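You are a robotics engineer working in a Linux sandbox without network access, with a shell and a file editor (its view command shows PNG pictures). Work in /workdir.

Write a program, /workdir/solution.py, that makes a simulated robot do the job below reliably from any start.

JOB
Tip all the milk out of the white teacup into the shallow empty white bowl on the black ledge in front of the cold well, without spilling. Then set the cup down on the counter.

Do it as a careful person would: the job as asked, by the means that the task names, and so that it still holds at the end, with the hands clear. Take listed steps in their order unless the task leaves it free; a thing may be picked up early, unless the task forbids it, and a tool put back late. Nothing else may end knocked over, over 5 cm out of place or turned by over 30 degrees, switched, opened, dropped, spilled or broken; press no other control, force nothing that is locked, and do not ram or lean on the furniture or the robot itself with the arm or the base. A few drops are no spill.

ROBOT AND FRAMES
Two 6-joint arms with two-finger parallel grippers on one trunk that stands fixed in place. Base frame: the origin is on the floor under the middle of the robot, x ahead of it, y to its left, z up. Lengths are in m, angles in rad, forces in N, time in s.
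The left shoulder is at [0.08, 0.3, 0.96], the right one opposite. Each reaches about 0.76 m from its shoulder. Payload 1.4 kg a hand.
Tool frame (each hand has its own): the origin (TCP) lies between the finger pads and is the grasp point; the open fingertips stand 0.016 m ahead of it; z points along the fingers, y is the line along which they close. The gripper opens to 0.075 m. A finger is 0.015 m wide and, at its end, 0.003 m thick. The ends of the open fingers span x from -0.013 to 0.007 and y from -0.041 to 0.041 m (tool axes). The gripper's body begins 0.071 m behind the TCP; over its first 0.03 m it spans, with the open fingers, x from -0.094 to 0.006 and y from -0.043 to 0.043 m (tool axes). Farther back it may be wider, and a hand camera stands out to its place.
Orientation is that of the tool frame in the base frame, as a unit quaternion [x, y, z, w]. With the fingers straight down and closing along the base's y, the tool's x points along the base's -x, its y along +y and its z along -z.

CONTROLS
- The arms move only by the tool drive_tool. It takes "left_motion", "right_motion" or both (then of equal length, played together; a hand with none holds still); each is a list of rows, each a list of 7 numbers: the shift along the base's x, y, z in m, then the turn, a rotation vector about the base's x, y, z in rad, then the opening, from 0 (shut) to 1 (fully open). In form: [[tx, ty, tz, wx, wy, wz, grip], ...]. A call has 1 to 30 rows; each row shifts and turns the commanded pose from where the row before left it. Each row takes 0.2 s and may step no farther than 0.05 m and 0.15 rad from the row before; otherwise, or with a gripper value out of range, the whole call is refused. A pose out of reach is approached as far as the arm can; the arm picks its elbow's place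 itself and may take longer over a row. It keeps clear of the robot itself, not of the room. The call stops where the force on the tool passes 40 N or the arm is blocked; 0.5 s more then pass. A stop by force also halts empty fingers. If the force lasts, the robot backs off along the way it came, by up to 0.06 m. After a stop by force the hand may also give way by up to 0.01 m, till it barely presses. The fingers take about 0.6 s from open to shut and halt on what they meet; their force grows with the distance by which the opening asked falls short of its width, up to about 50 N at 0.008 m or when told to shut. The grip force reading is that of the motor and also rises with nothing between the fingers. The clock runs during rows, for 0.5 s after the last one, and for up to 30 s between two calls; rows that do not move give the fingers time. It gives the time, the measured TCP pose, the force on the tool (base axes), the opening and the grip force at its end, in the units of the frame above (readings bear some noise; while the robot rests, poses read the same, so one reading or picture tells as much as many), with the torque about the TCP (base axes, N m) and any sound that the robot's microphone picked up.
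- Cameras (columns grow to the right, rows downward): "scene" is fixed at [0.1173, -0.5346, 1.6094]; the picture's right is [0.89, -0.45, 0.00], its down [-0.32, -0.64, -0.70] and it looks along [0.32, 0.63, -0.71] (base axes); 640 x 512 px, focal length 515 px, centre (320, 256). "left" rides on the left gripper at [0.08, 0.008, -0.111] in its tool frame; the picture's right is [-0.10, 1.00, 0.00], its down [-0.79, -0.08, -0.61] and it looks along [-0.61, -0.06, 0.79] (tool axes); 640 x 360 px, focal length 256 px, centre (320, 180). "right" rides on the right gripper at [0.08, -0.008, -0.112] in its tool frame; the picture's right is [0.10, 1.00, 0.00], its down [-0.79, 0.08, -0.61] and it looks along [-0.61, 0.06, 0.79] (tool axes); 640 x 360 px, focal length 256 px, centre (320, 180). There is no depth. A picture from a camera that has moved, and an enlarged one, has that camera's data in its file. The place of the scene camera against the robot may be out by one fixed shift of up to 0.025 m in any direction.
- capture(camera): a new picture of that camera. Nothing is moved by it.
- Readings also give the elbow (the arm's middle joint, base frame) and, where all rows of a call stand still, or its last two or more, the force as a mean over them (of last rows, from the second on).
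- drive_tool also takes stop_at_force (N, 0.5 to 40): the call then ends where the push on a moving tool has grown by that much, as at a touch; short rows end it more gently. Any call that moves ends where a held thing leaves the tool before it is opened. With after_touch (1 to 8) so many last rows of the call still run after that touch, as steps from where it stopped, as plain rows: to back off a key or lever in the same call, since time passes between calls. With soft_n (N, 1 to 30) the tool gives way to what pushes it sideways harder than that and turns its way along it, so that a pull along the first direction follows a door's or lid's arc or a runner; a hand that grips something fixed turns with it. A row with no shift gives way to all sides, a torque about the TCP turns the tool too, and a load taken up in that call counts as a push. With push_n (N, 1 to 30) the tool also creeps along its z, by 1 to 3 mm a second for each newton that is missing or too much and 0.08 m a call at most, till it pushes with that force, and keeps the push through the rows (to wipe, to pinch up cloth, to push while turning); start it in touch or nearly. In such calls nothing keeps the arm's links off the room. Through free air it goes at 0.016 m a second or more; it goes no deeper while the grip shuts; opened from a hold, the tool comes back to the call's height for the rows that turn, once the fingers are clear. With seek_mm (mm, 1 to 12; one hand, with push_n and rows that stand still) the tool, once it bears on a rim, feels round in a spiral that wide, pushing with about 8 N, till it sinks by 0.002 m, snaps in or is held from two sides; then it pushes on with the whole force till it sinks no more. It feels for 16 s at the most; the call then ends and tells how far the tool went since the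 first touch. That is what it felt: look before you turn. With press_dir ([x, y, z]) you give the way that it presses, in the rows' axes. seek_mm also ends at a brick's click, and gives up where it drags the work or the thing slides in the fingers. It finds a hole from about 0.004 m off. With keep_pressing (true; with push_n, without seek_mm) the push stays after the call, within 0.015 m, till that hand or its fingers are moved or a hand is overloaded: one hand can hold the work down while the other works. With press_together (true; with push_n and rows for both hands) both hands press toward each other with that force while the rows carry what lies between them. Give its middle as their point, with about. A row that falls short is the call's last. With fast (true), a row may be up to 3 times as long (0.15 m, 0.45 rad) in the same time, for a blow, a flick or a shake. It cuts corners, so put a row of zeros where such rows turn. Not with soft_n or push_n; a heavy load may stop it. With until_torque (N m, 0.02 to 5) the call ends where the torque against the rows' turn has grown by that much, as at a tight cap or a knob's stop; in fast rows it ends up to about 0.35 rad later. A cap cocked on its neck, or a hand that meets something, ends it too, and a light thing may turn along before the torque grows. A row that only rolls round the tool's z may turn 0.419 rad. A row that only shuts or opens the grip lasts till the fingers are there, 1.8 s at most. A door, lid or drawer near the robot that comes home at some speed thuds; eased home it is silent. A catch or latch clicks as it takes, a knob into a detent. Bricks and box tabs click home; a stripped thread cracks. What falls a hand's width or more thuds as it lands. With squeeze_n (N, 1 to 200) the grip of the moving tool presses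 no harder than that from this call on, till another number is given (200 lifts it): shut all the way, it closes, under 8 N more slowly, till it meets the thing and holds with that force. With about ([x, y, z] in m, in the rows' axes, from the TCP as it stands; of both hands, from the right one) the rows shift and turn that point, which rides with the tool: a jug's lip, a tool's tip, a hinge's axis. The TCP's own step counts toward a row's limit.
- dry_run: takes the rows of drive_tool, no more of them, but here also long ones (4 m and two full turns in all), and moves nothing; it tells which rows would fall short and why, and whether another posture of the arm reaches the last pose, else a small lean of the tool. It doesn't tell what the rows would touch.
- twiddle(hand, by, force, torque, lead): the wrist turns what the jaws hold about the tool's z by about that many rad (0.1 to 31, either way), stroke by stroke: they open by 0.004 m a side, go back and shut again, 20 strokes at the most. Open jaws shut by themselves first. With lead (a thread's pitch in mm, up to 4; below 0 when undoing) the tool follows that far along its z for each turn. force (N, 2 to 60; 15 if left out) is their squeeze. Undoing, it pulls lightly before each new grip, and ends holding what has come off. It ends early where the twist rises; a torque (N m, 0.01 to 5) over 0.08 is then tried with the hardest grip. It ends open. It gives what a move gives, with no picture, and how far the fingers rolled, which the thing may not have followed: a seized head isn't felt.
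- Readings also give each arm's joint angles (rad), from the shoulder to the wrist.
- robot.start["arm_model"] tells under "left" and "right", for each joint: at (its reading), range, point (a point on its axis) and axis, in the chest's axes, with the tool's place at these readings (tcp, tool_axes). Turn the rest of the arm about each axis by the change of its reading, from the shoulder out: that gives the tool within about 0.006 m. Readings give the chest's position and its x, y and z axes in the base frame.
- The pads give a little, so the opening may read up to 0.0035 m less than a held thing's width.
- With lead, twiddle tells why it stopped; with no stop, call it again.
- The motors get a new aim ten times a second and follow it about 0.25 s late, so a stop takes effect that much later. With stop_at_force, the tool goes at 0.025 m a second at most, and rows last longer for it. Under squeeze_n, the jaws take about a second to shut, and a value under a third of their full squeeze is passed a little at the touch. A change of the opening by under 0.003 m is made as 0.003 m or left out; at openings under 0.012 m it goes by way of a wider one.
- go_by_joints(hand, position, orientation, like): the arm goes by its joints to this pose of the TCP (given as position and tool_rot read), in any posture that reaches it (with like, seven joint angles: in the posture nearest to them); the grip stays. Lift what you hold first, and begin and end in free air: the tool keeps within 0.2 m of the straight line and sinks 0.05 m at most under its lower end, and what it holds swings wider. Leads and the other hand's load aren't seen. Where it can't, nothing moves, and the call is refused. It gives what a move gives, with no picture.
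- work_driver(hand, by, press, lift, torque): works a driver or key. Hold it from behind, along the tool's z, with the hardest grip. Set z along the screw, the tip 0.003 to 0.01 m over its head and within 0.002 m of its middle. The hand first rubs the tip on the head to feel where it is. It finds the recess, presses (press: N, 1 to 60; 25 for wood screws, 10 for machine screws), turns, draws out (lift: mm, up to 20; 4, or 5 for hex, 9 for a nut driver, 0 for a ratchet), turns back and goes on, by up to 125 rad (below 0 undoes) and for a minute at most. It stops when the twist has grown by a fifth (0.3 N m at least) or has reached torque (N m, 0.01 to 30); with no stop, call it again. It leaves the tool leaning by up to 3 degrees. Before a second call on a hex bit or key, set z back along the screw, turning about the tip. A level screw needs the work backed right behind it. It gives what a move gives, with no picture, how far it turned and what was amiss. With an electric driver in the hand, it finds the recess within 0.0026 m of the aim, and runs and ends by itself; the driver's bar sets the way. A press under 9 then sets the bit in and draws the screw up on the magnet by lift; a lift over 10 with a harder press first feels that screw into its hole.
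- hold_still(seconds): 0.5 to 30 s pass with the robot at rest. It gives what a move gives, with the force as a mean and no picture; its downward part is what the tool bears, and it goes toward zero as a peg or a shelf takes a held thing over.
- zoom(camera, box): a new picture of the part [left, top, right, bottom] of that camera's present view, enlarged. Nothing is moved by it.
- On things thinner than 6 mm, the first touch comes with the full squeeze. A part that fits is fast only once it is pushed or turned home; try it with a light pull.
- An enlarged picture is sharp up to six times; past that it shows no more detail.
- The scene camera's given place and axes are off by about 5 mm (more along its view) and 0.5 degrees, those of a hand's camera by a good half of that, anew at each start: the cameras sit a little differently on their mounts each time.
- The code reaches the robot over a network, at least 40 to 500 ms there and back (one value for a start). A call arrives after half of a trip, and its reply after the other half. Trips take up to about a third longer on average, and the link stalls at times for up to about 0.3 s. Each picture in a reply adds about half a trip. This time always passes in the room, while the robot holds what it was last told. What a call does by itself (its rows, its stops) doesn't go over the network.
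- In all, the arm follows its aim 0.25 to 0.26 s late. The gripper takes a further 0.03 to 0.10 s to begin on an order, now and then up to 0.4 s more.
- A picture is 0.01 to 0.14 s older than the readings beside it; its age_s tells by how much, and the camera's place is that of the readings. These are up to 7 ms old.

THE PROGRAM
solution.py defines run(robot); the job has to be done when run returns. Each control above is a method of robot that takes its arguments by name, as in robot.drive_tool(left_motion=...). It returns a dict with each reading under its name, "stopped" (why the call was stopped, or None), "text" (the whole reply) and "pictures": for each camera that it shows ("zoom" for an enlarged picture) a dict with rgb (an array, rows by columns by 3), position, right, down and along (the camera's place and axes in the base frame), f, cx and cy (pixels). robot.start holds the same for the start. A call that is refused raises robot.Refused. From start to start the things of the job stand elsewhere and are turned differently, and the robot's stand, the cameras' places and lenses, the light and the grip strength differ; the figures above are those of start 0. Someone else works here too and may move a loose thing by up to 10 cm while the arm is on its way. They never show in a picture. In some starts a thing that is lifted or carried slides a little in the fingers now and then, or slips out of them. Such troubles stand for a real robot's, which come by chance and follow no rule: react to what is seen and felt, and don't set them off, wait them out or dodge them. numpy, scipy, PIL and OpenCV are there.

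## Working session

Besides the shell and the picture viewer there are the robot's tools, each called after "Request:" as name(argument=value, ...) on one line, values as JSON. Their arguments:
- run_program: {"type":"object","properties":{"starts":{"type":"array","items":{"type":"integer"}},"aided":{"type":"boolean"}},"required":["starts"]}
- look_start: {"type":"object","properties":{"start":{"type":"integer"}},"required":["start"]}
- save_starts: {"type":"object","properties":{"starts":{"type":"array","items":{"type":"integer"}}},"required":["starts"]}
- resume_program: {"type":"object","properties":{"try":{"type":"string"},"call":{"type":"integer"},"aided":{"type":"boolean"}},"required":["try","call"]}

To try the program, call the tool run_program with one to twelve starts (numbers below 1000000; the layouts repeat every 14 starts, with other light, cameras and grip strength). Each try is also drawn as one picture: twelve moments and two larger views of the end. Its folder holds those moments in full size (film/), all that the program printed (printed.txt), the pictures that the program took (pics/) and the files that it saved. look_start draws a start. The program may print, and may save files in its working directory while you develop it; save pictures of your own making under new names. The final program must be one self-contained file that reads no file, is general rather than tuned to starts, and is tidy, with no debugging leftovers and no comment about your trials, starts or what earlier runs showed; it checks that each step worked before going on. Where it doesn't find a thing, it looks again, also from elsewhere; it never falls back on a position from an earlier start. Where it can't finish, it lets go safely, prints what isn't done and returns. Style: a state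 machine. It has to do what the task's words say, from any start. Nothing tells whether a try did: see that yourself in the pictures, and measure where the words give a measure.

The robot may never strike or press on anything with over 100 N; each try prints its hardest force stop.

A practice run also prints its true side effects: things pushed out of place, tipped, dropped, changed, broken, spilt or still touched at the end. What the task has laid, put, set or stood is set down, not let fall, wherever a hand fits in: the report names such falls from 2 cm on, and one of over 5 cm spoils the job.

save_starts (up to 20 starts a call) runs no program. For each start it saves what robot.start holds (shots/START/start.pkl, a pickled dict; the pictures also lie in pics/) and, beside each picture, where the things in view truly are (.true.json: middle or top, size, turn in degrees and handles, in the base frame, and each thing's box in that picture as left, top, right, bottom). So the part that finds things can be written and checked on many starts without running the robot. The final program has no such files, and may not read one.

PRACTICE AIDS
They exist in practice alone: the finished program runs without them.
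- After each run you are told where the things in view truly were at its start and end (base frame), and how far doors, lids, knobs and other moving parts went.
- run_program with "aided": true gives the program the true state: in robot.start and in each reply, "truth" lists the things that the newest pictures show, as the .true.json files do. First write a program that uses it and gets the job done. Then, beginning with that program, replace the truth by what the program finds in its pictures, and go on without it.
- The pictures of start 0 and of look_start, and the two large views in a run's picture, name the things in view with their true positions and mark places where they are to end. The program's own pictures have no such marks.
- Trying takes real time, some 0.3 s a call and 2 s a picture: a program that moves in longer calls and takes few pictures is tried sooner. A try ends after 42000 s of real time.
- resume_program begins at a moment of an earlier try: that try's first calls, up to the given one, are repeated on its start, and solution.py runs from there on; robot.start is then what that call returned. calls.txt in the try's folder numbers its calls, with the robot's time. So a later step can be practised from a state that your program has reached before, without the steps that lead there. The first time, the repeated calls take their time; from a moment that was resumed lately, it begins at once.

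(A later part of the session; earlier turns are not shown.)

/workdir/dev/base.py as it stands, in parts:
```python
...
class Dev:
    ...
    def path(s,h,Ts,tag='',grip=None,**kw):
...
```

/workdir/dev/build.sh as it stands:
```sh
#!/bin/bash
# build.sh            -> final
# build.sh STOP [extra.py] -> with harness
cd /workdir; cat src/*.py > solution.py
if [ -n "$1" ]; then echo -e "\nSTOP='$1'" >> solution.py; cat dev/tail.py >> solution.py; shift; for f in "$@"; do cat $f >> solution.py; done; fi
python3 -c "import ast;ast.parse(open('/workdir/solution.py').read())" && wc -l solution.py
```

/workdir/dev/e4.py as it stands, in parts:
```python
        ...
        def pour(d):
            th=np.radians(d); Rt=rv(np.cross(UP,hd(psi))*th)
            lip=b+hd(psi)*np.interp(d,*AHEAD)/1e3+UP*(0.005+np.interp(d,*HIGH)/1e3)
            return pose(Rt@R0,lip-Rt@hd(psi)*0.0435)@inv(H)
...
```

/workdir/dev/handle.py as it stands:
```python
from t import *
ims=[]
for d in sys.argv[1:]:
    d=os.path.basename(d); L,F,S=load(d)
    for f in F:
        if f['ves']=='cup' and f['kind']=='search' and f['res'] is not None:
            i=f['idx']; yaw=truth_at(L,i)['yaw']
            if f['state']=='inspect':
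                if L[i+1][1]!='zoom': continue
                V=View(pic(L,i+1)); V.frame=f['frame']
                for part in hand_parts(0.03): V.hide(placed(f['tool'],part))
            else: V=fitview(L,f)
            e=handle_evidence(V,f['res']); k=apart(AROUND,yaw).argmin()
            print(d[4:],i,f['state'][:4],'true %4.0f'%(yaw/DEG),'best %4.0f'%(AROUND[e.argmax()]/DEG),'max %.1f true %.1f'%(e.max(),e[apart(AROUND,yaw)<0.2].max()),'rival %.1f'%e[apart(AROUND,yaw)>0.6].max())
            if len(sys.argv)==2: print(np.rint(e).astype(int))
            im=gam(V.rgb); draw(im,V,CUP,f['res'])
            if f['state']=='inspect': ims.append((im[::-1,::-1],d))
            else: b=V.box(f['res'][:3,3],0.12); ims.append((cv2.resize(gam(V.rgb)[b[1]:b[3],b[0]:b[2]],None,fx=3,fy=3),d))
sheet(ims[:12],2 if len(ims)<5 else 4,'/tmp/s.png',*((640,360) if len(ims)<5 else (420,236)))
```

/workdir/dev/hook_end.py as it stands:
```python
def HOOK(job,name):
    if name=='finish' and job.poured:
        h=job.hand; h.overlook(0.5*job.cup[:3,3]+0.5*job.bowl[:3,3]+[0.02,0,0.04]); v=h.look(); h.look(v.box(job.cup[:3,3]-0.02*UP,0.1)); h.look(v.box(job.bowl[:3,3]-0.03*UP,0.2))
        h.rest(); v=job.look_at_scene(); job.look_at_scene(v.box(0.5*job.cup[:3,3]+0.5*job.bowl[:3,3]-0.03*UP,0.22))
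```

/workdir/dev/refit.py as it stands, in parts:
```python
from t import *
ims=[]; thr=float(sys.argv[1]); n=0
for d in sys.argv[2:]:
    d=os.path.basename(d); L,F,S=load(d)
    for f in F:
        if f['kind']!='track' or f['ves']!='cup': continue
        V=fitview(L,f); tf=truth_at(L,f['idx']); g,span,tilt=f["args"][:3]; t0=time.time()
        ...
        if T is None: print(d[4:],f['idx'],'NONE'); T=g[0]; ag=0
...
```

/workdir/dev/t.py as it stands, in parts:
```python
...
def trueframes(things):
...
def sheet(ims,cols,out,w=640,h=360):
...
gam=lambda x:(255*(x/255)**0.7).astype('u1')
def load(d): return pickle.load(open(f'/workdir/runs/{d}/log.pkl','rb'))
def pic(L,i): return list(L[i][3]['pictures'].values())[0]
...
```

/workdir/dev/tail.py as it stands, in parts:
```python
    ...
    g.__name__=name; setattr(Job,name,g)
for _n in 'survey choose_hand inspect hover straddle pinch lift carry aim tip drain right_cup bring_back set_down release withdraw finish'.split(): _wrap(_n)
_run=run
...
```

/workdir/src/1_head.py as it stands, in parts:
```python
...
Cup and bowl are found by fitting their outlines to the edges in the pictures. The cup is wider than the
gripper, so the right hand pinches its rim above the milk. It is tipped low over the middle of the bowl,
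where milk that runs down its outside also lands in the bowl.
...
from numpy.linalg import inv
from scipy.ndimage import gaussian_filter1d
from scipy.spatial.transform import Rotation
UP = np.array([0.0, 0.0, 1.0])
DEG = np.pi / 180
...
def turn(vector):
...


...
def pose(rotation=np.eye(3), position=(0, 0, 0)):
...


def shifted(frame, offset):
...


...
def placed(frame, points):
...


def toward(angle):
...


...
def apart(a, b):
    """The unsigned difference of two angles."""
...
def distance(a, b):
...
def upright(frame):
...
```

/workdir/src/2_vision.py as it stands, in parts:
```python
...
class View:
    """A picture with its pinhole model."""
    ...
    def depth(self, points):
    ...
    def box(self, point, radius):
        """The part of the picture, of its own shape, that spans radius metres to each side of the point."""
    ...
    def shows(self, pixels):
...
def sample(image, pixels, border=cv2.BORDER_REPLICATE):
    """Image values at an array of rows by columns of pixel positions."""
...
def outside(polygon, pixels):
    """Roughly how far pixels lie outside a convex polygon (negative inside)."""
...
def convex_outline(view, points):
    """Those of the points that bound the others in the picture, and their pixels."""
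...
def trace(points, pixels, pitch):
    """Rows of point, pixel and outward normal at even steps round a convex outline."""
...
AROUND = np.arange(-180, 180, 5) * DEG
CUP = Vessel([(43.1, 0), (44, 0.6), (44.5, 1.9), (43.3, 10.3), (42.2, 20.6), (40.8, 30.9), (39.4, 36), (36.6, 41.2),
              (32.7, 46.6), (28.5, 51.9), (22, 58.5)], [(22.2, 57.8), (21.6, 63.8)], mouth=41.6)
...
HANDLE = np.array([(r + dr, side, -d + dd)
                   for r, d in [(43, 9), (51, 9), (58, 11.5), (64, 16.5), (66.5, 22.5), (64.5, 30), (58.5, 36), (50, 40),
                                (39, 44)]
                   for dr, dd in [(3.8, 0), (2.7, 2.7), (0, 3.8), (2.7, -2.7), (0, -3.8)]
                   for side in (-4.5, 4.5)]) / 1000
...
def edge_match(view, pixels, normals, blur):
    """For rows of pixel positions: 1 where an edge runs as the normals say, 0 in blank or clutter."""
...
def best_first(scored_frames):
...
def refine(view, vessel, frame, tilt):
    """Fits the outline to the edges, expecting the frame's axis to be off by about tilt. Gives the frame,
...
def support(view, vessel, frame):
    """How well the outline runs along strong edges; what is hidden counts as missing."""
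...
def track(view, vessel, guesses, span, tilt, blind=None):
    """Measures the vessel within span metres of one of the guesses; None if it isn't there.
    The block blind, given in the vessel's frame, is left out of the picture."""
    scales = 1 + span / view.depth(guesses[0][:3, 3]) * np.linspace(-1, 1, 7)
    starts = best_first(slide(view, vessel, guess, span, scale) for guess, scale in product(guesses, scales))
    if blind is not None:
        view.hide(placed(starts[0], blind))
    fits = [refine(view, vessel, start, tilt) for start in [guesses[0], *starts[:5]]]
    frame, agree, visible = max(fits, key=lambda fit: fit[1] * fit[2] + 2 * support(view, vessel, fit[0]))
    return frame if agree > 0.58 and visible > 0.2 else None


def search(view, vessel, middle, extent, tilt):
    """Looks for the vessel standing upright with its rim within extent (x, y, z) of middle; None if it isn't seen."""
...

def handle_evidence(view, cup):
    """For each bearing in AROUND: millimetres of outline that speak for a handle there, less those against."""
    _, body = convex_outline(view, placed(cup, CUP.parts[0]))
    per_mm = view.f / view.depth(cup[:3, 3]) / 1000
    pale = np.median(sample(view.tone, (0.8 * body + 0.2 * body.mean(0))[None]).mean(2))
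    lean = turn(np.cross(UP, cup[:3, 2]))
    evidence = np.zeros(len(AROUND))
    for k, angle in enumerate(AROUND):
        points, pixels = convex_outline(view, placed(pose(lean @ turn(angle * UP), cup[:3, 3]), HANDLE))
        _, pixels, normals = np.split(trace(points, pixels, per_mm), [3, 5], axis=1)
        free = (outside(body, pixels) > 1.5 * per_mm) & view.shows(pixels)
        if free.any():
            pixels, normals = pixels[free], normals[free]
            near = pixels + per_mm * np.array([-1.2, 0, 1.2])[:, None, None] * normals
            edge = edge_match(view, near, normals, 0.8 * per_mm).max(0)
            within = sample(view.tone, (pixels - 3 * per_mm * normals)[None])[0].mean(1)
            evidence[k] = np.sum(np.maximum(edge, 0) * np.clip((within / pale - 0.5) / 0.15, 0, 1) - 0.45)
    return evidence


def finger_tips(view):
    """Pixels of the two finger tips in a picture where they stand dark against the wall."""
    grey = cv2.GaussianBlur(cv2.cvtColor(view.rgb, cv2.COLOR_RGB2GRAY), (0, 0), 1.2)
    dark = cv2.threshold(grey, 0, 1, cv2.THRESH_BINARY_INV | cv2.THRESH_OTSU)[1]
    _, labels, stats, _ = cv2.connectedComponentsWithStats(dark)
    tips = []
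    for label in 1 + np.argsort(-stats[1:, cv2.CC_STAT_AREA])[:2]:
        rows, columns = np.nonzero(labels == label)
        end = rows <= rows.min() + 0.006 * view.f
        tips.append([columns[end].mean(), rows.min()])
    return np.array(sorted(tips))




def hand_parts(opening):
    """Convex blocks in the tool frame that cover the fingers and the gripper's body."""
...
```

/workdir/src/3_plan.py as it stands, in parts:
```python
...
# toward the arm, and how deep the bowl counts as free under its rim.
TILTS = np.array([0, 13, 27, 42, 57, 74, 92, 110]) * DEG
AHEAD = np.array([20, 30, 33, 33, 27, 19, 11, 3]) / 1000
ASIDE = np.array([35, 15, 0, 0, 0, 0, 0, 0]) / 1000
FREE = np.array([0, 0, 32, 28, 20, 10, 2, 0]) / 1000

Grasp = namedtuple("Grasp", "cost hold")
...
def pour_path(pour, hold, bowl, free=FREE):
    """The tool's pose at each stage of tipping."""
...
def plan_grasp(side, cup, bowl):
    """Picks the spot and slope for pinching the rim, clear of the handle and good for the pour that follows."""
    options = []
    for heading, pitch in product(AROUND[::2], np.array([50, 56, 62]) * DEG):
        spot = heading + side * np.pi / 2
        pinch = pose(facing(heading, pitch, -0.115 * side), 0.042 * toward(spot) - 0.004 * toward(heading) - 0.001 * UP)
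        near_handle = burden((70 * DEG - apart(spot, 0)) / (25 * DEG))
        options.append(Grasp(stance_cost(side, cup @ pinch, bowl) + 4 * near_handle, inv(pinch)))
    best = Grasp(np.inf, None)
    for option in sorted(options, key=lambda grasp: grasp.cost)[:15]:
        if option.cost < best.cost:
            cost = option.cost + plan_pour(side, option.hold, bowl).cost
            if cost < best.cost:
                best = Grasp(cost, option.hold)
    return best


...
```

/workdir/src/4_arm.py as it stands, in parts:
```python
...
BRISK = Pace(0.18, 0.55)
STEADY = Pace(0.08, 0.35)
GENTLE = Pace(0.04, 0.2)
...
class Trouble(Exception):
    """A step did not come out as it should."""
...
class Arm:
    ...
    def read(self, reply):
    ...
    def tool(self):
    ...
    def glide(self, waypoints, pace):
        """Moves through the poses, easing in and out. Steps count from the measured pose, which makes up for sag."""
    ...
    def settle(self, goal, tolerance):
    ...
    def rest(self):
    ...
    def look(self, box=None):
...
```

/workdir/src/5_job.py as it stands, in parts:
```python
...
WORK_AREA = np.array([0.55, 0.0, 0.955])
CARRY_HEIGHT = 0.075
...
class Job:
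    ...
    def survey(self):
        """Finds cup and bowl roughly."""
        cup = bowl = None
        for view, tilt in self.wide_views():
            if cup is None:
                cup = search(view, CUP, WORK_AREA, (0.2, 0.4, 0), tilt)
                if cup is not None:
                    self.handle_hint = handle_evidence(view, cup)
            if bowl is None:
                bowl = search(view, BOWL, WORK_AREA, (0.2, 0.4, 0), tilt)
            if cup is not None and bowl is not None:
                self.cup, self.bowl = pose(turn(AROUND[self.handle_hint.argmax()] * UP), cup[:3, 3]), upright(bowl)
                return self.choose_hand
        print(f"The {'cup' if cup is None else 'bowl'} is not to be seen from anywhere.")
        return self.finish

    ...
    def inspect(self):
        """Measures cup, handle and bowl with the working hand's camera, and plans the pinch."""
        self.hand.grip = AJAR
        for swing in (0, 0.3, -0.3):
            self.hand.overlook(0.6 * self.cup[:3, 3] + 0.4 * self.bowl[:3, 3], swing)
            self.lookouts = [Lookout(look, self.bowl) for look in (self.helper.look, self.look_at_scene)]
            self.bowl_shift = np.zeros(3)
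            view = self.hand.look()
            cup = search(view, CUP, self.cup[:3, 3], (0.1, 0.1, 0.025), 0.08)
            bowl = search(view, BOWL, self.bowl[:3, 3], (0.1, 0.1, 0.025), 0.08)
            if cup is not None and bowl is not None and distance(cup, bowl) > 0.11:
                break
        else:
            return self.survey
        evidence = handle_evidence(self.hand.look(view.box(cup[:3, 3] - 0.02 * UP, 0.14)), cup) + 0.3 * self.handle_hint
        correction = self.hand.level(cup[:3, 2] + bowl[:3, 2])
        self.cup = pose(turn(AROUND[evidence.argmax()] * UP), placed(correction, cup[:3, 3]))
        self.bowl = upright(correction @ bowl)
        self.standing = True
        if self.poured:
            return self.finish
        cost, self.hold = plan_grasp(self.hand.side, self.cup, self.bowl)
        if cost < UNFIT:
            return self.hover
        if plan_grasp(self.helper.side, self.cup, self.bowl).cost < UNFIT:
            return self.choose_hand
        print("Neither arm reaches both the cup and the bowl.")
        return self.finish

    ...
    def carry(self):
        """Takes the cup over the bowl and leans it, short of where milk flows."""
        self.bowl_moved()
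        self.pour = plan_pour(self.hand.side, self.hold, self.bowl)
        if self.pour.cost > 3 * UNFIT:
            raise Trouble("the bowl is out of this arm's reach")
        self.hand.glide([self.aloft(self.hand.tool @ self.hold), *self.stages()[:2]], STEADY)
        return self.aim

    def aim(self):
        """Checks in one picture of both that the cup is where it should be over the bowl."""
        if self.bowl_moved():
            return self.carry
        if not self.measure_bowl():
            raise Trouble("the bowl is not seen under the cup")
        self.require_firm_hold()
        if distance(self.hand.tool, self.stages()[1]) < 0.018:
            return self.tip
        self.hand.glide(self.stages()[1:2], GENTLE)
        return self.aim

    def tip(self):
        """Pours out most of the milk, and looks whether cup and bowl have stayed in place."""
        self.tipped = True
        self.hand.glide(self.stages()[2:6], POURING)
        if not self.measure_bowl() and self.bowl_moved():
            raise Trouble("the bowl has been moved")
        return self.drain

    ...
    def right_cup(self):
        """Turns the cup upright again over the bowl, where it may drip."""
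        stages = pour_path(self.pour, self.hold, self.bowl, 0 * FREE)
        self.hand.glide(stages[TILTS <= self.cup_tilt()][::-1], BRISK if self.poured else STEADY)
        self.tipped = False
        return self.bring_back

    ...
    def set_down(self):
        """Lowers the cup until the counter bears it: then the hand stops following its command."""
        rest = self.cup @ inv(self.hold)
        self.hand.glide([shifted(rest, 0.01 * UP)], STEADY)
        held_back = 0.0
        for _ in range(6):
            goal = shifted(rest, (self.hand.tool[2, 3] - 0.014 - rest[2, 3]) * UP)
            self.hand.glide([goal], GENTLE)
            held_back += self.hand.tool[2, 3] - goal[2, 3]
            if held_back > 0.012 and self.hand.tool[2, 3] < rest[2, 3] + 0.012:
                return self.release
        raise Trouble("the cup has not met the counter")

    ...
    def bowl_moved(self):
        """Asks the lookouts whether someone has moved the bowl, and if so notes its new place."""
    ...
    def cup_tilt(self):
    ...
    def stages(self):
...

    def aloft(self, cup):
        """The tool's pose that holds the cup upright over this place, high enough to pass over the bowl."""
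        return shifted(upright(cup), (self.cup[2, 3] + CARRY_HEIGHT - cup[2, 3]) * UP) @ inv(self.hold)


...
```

View /tmp/s.png

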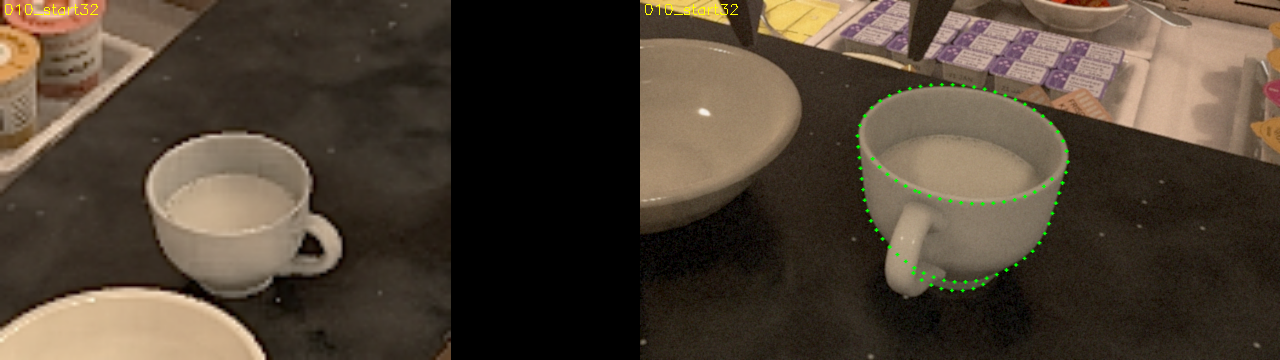

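```bash
cd /workdir && python3 - <<'EOF'
import re
p='src/2_vision.py'; s=open(p).read()
a=s.index('def handle_evidence'); b=s.index('def finger_tips')
s=s[:a]+'''def handle_evidence(view, cup):
    """For each bearing in AROUND: millimetres of outline that speak for a handle there, less those against."""
    _, body = convex_outline(view, placed(cup, CUP.parts[0]))
    per_mm = view.f / view.depth(cup[:3, 3]) / 1000
    pale = np.median(sample(view.tone, (0.8 * body + 0.2 * body.mean(0))[None]).mean(2))
    lean = turn(np.cross(UP, cup[:3, 2]))
    play = per_mm * np.array([*product(np.linspace(-2.4, 2.4, 7), repeat=2)])[:, None]
    evidence = np.zeros(len(AROUND))
    for k, angle in enumerate(AROUND):
        frame = pose(lean @ turn(angle * UP), cup[:3, 3])
        points, pixels, normals = np.split(trace(*convex_outline(view, placed(frame, HANDLE)), per_mm), [3, 5], axis=1)
        in_front = (placed(inv(frame), points)[:, 0] > 0.05) & (view.depth(points) < view.depth(cup[:3, 3]))
        free = (in_front | (outside(body, pixels) > 4 * per_mm)) & view.shows(pixels)
        if free.any():
            pixels, normals = pixels[free] + play, normals[free]
            edge = np.maximum(edge_match(view, pixels, normals, 0.8 * per_mm), 0)
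            within = sample(view.tone, pixels - 3 * per_mm * normals).mean(2)
            evidence[k] = np.sum(edge * np.clip((within / pale - 0.5) / 0.15, 0, 1) - 0.35, axis=1).max()
    return evidence


'''+s[b:]
s=s.replace("    return np.array(sorted(tips))\n\n\n\n\n","    return np.array(sorted(tips))\n\n\n")
open(p,'w').write(s)
EOF
cd dev; python3 handle.py ../runs/008* ../runs/009* ../runs/010*; python3 handle.py 010_start32; cd ..; cat dev/t_scene.py
```

```text
start20 1 surv true  173 best  175 max 39.5 true 39.5 rival -5.1
start21 1 surv true  -37 best  -40 max 39.7 true 39.7 rival -4.9
start22 1 surv true    3 best    0 max 4.7 true 4.7 rival -0.2
start22 13 insp true    3 best   65 max 1.5 true 0.0 rival 1.5
start23 1 surv true  149 best  150 max 38.2 true 38.2 rival -6.2
start23 13 insp true  149 best  150 max 34.7 true 34.7 rival 2.5
start24 1 surv true   78 best   75 max 36.6 true 36.6 rival -5.1
start24 13 insp true   78 best   75 max 21.9 true 21.9 rival 1.4
start25 1 surv true  -84 best  -85 max 5.3 true 5.3 rival 5.1
start25 13 insp true  -84 best  -80 max 44.2 true 44.2 rival 2.9
start26 1 surv true   85 best   90 max 8.8 true 8.8 rival -1.0
start26 13 insp true   85 best   85 max 34.3 true 34.3 rival 3.0
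start27 1 surv true    2 best    0 max 16.0 true 16.0 rival -7.6
start27 13 insp true    2 best   55 max 3.1 true 0.0 rival 3.1
start28 1 surv true   11 best   10 max 25.2 true 25.2 rival -2.2
start28 13 insp true   11 best   55 max 2.2 true 0.0 rival 2.2
start29 1 surv true  -15 best  -15 max 31.5 true 31.5 rival 4.8
start29 13 insp true  -15 best  -15 max 4.2 true 4.2 rival 1.5
start30 1 surv true  164 best  165 max 32.6 true 32.6 rival 4.4
start30 13 insp true  164 best  165 max 18.4 true 18.4 rival 2.0
start31 1 surv true  168 best  165 max 34.7 true 34.7 rival -5.5
start31 13 insp true  168 best   95 max 9.4 true -34.7 rival 9.4
start31 24 insp true  168 best  170 max 12.9 true 12.9 rival 1.2
start32 1 surv true  179 best -180 max 37.1 true 37.1 rival 6.2
start32 13 insp true  179 best -180 max 12.4 true 12.4 rival 3.6
start38 1 surv true   78 best   75 max 25.5 true 25.5 rival 5.6
start38 13 insp true   78 best   75 max 21.7 true 21.7 rival 2.6
start38 48 insp true   71 best   70 max 12.3 true 12.3 rival 1.0
start38 88 insp true   70 best   70 max 10.1 true 10.1 rival 0.8
start32 1 surv true  179 best -180 max 37.1 true 37.1 rival 6.2
[ 37  28   7  -5 -18 -20 -24 -23 -22 -21 -20 -19 -18 -17 -14 -11  -7  -1   5   5   6   3   0   0   0   0   0   0   2   6   6   6   2  -4  -8 -12 -15 -18 -20 -21 -22 -22 -23 -24 -25 -25 -25 -19 -16 -17 -14 -14 -14 -14
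 -15 -15 -14 -12 -13 -15 -16 -17 -18 -17 -18 -17 -17 -19 -22 -13   0  29]
start32 13 insp true  179 best -180 max 12.4 true 12.4 rival 3.6
[ 12 -14  -2 -19 -23 -23 -23 -25 -26 -26 -27 -28 -28 -28 -28 -29 -29 -29 -29 -28 -27 -25 -24 -23 -22 -20 -18 -16 -13  -8   0   4   2   0   0   0   0   0   0   0   0   0   0   0   0   0   0   2   1  -3  -9 -13 -15 -17
 -19 -20 -21 -23 -23 -24 -25 -25 -26 -26 -26 -26 -26 -25 -25 -22 -22 -15]
from t import *
for s in sorted(int(x) for x in os.listdir('/workdir/shots')):
    if s<int(sys.argv[1]): continue
    d=pickle.load(open(f'shots/{s}/start.pkl','rb')); tf=trueframes(json.load(open(f'shots/{s}/pics/000_scene.true.json'))['things'])
    V=View(d['pictures']['scene']); o=[]; t0=time.time()
    for k,ves in(('cup',CUP),('bowl',BOWL)):
        T=search(V,ves,WORK_AREA,(0.2,0.4,0),0.01)
        if T is None or k not in tf: o+=[k,'MISSING',T is None,k in tf]; continue
        o+=[round(likeness(V,ves,T),2),round(distance(T,tf[k])*1e3)]
        if k=='cup': e=handle_evidence(V,T); o+=['h',round(apart(AROUND[e.argmax()],tf['yaw'])/DEG),round(e.max()),'|']
    print(s,*o,'t',round(time.time()-t0,1),end=' || ' if s%2==0 else '\n')
```

```bash
cd /workdir && python3 - <<'EOF'
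def sub(p,*pairs):
    s=open(p).read()
    for a,b in pairs:
        assert s.count(a)==1,(p,a,s.count(a)); s=s.replace(a,b)
    open(p,'w').write(s)
sub('src/1_head.py',("import gaussian_filter1d","import gaussian_filter1d, maximum_filter1d"),("so the right hand pinches","so one hand pinches"))
sub('src/2_vision.py',("np.linspace(-2.4, 2.4, 7)","np.linspace(-3.2, 3.2, 9)"),
('''    fits = [refine(view, vessel, start, tilt) for start in [guesses[0], *starts[:5]]]
    frame, agree, visible = max(fits, key=lambda fit: fit[1] * fit[2] + 2 * support(view, vessel, fit[0]))
    return frame if agree > 0.58 and visible > 0.2 else None
''','''    fits = [refine(view, vessel, start, tilt) for start in [guesses[0], *starts[:5]]]
    frames = best_first(((agree + support(view, vessel, frame) / visible) * visible ** 0.25, frame)
                        for frame, agree, visible in fits if agree > 0.58)
    return frames[0] if frames else None
'''))
sub('src/3_plan.py',
('''TILTS = np.array([0, 13, 27, 42, 57, 74, 92, 110]) * DEG
AHEAD = np.array([20, 30, 33, 33, 27, 19, 11, 3]) / 1000
ASIDE = np.array([35, 15, 0, 0, 0, 0, 0, 0]) / 1000
FREE = np.array([0, 0, 32, 28, 20, 10, 2, 0]) / 1000
''','''TILTS = np.array([13, 27, 42, 57, 74, 92, 110]) * DEG
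AHEAD = np.array([30, 33, 33, 27, 19, 11, 3]) / 1000
ASIDE = np.array([15, 0, 0, 0, 0, 0, 0]) / 1000
FREE = np.array([0, 32, 28, 20, 10, 2, 0]) / 1000
'''),("- 0.001 * UP)","- 0.003 * UP)"))
sub('src/5_job.py',
('''        evidence = handle_evidence(self.hand.look(view.box(cup[:3, 3] - 0.02 * UP, 0.14)), cup) + 0.3 * self.handle_hint
''','''        evidence = handle_evidence(self.hand.look(view.box(cup[:3, 3] - 0.02 * UP, 0.14)), cup)
        evidence += 0.3 * maximum_filter1d(self.handle_hint, 3, mode="wrap")
'''),
('''        """Takes the cup over the bowl and leans it, short of where milk flows."""
''','''        """Takes the cup to the bowl's edge and leans it, short of where milk flows."""
'''),
('''        self.hand.glide([self.aloft(self.hand.tool @ self.hold), *self.stages()[:2]], STEADY)
''','''        self.hand.glide([self.aloft(self.hand.tool @ self.hold), self.threshold()], STEADY)
'''),
('''        """Checks in one picture of both that the cup is where it should be over the bowl."""
''','''        """Measures in one picture of both how the cup stands to the bowl."""
'''),
('''        if distance(self.hand.tool, self.stages()[1]) < 0.018:
            return self.tip
        self.hand.glide(self.stages()[1:2], GENTLE)
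        return self.aim
''','''        return self.poise if distance(self.hand.tool, self.threshold()) < 0.035 else self.carry

    def poise(self):
        """Brings the cup over the middle of the bowl."""
        self.hand.glide(self.stages()[:1], STEADY)
        self.hand.settle(self.stages()[0], 0.012)
        if distance(self.hand.tool, self.stages()[0]) > 0.02:
            raise Trouble("the cup has not come over the bowl")
        return self.carry if self.bowl_moved() else self.tip
'''),
("self.stages()[2:6]","self.stages()[1:5]"),
('''        stages = pour_path(self.pour, self.hold, self.bowl, 0 * FREE)
        self.hand.glide(stages[TILTS <= self.cup_tilt()][::-1], BRISK if self.poured else STEADY)
''','''        stages = pour_path(self.pour, self.hold, shifted(self.bowl, 0.012 * UP), 0 * FREE)
        self.hand.glide(stages[TILTS <= max(self.cup_tilt(), TILTS[0])][::-1], BRISK if self.poured else STEADY)
'''),
('''            if held_back > 0.012 and self.hand.tool[2, 3] < rest[2, 3] + 0.012:
''','''            if held_back > 0.018 + 2 * max(self.hand.tool[2, 3] - rest[2, 3], 0):
'''),
('''    def aloft(self, cup):
        """The tool's pose that holds the cup upright over this place, high enough to pass over the bowl."""
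        return shifted(upright(cup), (self.cup[2, 3] + CARRY_HEIGHT - cup[2, 3]) * UP) @ inv(self.hold)
''','''    def threshold(self):
        """The tool's pose short of the first stage, from where its camera has most of the bowl in view."""
        return shifted(self.stages()[0], 0.01 * UP + 0.075 * toward(self.pour.direction - self.hand.side * np.pi / 2))

    def aloft(self, cup):
        """The tool's pose that holds the cup over this place, high enough to pass over the bowl."""
        return shifted(cup, (self.cup[2, 3] + CARRY_HEIGHT - cup[2, 3]) * UP) @ inv(self.hold)
'''))
EOF
cat > dev/sub.py <<'EOF'
def sub(p,*pairs):
    s=open(p).read()
    for a,b in pairs:
        assert s.count(a)==1,(p,a,s.count(a)); s=s.replace(a,b)
    open(p,'w').write(s)
EOF
python3 dev/t_scene.py 0; cd dev; cat research.py; python3 research.py ../runs/009* ../runs/010*; python3 refit.py 0.75 ../runs/009* ../runs/010_start38
```

```text
0 0.76 21 h 1 14 | 0.96 20 t 2.9 || 1 0.77 26 h 0 27 | 0.88 25 t 2.6
2 0.8 26 h 4 38 | 0.97 25 t 3.0 || 3 0.68 27 h 3 36 | 0.96 28 t 2.7
4 0.76 15 h 46 6 | 0.92 15 t 2.6 || 5 0.73 20 h 1 39 | 0.96 21 t 3.2
6 0.78 7 h 3 13 | 0.97 6 t 2.6 || 7 0.8 28 h 3 32 | 0.98 30 t 2.6
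8 0.68 4 h 18 7 | 0.88 2 t 2.8 || 9 0.69 19 h 4 5 | 0.82 19 t 2.1
10 0.82 22 h 2 12 | 0.85 22 t 2.4 || 11 0.66 17 h 64 8 | 0.61 8 t 3.0
12 0.79 15 h 0 18 | 0.98 15 t 2.6 || 13 0.85 13 h 3 21 | 0.98 10 t 2.6
14 0.76 25 h 1 14 | 0.97 22 t 2.7 || 15 0.72 30 h 5 28 | 0.97 30 t 2.5
16 0.79 26 h 1 34 | 0.98 20 t 2.7 || 17 0.79 15 h 3 36 | 0.97 16 t 2.7
18 0.68 12 h 1 28 | 0.98 11 t 2.6 || 19 0.71 19 h 1 38 | 0.96 21 t 2.5
from t import *
for d in sys.argv[1:]:
    d=os.path.basename(d); L,F,S=load(d); o=[]
    for f in F:
        if f['kind']!='search': continue
        V=fitview(L,f); tf=truth_at(L,f['idx']); t0=time.time(); T=search(V,VES[f['ves']],*f['args'])
        o.append(cam(L,f['idx'])[0]+f['ves'][0]+(' -' if T is None else ' %dmm l%.2f a%.2f'%(distance(T,tf[f['ves']])*1e3,likeness(V,VES[f['ves']],T),refine(V,VES[f['ves']],T,0.01)[1])))
    print(d[9:],' | '.join(o[:8]),'%.1fs'%(time.time()-t0))
22 sc 13mm l0.69 a0.82 | sb 13mm l0.98 a1.00 | lb 9mm l0.60 a0.90 | sb 13mm l0.98 a1.00 | rc 20mm l0.68 a0.87 | rb 22mm l0.82 a0.98 0.6s
23 sc 9mm l0.83 a0.97 | sb 10mm l0.82 a0.97 | lb 7mm l0.75 a0.93 | sb 10mm l0.86 a1.00 | rc 12mm l0.72 a0.86 | rb 9mm l0.92 a0.98 0.6s
24 sc 19mm l0.79 a0.86 | sb 14mm l0.95 a1.00 | lb 59mm l0.62 a0.92 | sb 14mm l0.94 a1.00 | rc 5mm l0.74 a0.90 | rb 8mm l0.70 a0.91 0.6s
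25 sc 23mm l0.76 a0.90 | sb 20mm l0.98 a1.00 | lb 9mm l0.77 a0.92 | sb 19mm l0.99 a1.00 | rc 15mm l0.68 a0.82 | rb 12mm l0.93 a0.97 0.6s
26 sc 15mm l0.71 a0.90 | sb 14mm l0.80 a0.88 | lb 23mm l0.74 a0.92 | sb 13mm l0.89 a0.99 | rc 6mm l0.76 a0.88 | rb 5mm l0.90 a0.97 0.7s
27 sc 23mm l0.89 a0.99 | sb 24mm l0.98 a1.00 | lb 10mm l0.69 a0.95 | sb - | rc 16mm l0.75 a0.91 | rb 18mm l0.82 a0.96 0.6s
28 sc 23mm l0.85 a0.85 | sb 18mm l0.98 a1.00 | lb 29mm l0.77 a0.95 | sb 18mm l0.99 a1.00 | rc 4mm l0.79 a0.91 | rb 3mm l0.93 a0.99 0.6s
29 sc 24mm l0.77 a0.76 | sb 18mm l0.96 a0.99 | lb 31mm l0.76 a0.91 | sb 21mm l0.72 a0.83 | rc 7mm l0.78 a0.89 | rb 7mm l0.94 a0.99 0.6s
30 sc 19mm l0.73 a0.81 | sb 18mm l0.98 a1.00 | lb 15mm l0.67 a0.90 | sb 18mm l0.98 a1.00 | rc 7mm l0.54 a0.78 | rb 8mm l0.91 a0.99 0.6s
31 sc 34mm l0.71 a0.82 | sb 22mm l0.97 a1.00 | lb 16mm l0.65 a0.90 | sb - | rc - | rb 19mm l0.91 a0.98 | lb 15mm l0.65 a0.90 | sb 58mm l0.63 a0.72 0.6s
32 sc 13mm l0.70 a0.86 | sb 12mm l0.98 a0.97 | lb 10mm l0.73 a0.90 | sb 12mm l0.98 a0.99 | rc 11mm l0.67 a0.82 | rb 8mm l0.93 a0.98 0.6s
38 sc 6mm l0.80 a0.88 | sb 7mm l0.97 a0.99 | lb 25mm l0.65 a0.93 | sb 6mm l0.97 a0.99 | rc 4mm l0.73 a0.89 | rb 9mm l0.73 a0.86 | lb 25mm l0.64 a0.97 | sb 6mm l0.97 a1.00 0.6s
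start31 16 NONE
start31 16 hover [-131.  102.   42.] [0. 0.] a0.00 v0.72 0.09s
start31 18 NONE
start31 18 withd [-131.  102.   42.] [0. 0.] a0.00 v0.72 0.11s
start38 1 NONE
start38 1 surve [ 17. 246.  51.] [0. 0.] a0.00 v0.91 0.14s
start38 1 NONE
start38 1 surve [ 62. 246.  51.] [0. 0.] a0.00 v0.91 0.14s
start38 1 surve [164. 174.  26.] [ 2.4 -1.5] a0.58 v0.86 0.16s
start38 1 NONE
start38 1 surve [-223.  305.   33.] [0. 0.] a0.00 v0.86 0.13s
start38 13 NONE
start38 13 inspe [106. 135.  23.] [0. 0.] a0.00 v0.91 0.09s
start38 13 NONE
start38 13 inspe [-75.  77.  59.] [0. 0.] a0.00 v0.91 0.09s
start38 13 NONE
start38 13 inspe [ 62. -74.  -4.] [0. 0.] a0.00 v0.91 0.10s
start38 48 NONE
start38 48 inspe [111. 136.  18.] [0. 0.] a0.00 v0.99 0.09s
start38 48 NONE
start38 48 inspe [139. -73.   7.] [0. 0.] a0.00 v0.99 0.10s
start38 88 NONE
start38 88 inspe [ 54. 128.  27.] [0. 0.] a0.00 v0.89 0.09s
start38 88 NONE
start38 88 inspe [ 97.  15. -66.] [0. 0.] a0.00 v0.89 0.10s
start38 88 NONE
start38 88 inspe [-84.  80.  49.] [0. 0.] a0.00 v0.89 0.09s
80 fits
```

```bash
cd /workdir/dev && cat > /tmp/a.py <<'EOF'
from t import *
ims=[]
for s in (4,8,9,11):
    d=pickle.load(open(f'/workdir/shots/{s}/start.pkl','rb')); tf=trueframes(json.load(open(f'/workdir/shots/{s}/pics/000_scene.true.json'))['things'])
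    V=View(d['pictures']['scene']); T=search(V,CUP,WORK_AREA,(0.2,0.4,0),0.01); b=V.box(T[:3,3],0.12); e=handle_evidence(V,T)
    print(s,tf['yaw']/DEG,AROUND[e.argmax()]/DEG,e[apart(AROUND,tf['yaw'])<0.2])
    ims.append((cv2.resize(gam(V.rgb)[b[1]:b[3],b[0]:b[2]],None,fx=3,fy=3),str(s)))
L,F,S=load('009_start31'); ims.append((gam(pic(L,13)['rgb'])[::-1,::-1],'31'))
sheet(ims,3,'/tmp/s.png',480,300)
EOF
cp /tmp/a.py a.py; python3 a.py
```

```text
4 179.0 -135.0 [-0.5  2.5  5.1  4.5  1.2]
8 3.0 -14.999999999999998 [-0.2  3.2  2.6  0.6]
9 149.0 145.0 [-3.4  5.3  3.8  0.2 -0.5]
11 -84.0 -20.0 [-0.1  2.8  3.   0.   0. ]
```

View /tmp/s.png

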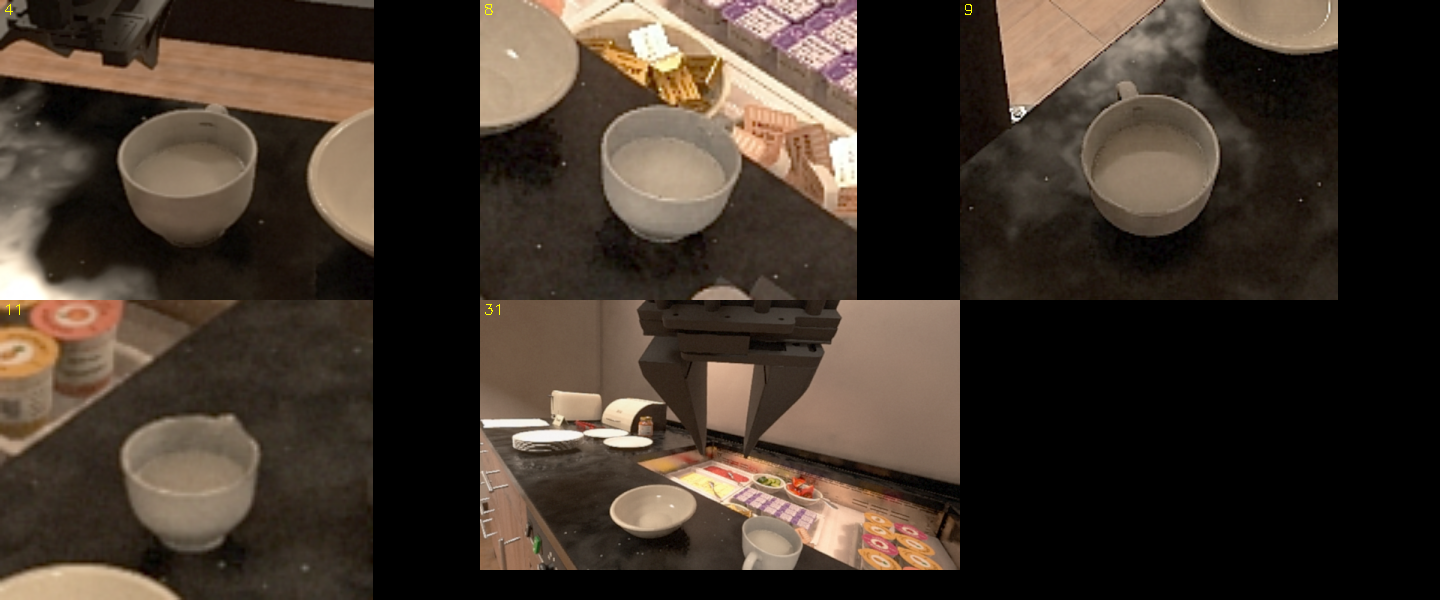

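```bash
cd /workdir && python3 - <<'EOF'
import sys; sys.path.append('dev'); from sub import sub
sub('src/2_vision.py',('''def finger_tips''','''def with_handle(position, evidence):
    """The frame of a standing cup, turned to where the evidence puts its handle."""
    weights = np.exp((evidence - evidence.max()) / 2.5)
    return pose(turn(np.angle(weights @ np.exp(1j * AROUND)) * UP), position)


def finger_tips'''))
sub('src/5_job.py',("pose(turn(AROUND[self.handle_hint.argmax()] * UP), cup[:3, 3])","with_handle(cup[:3, 3], self.handle_hint)"),
("pose(turn(AROUND[evidence.argmax()] * UP), placed(correction, cup[:3, 3]))","with_handle(placed(correction, cup[:3, 3]), evidence)"))
sub('dev/tail.py',("carry aim tip","carry aim poise tip"))
EOF
dev/build.sh none dev/hook_end.py; nproc
```

```text
1032 solution.py
2
```

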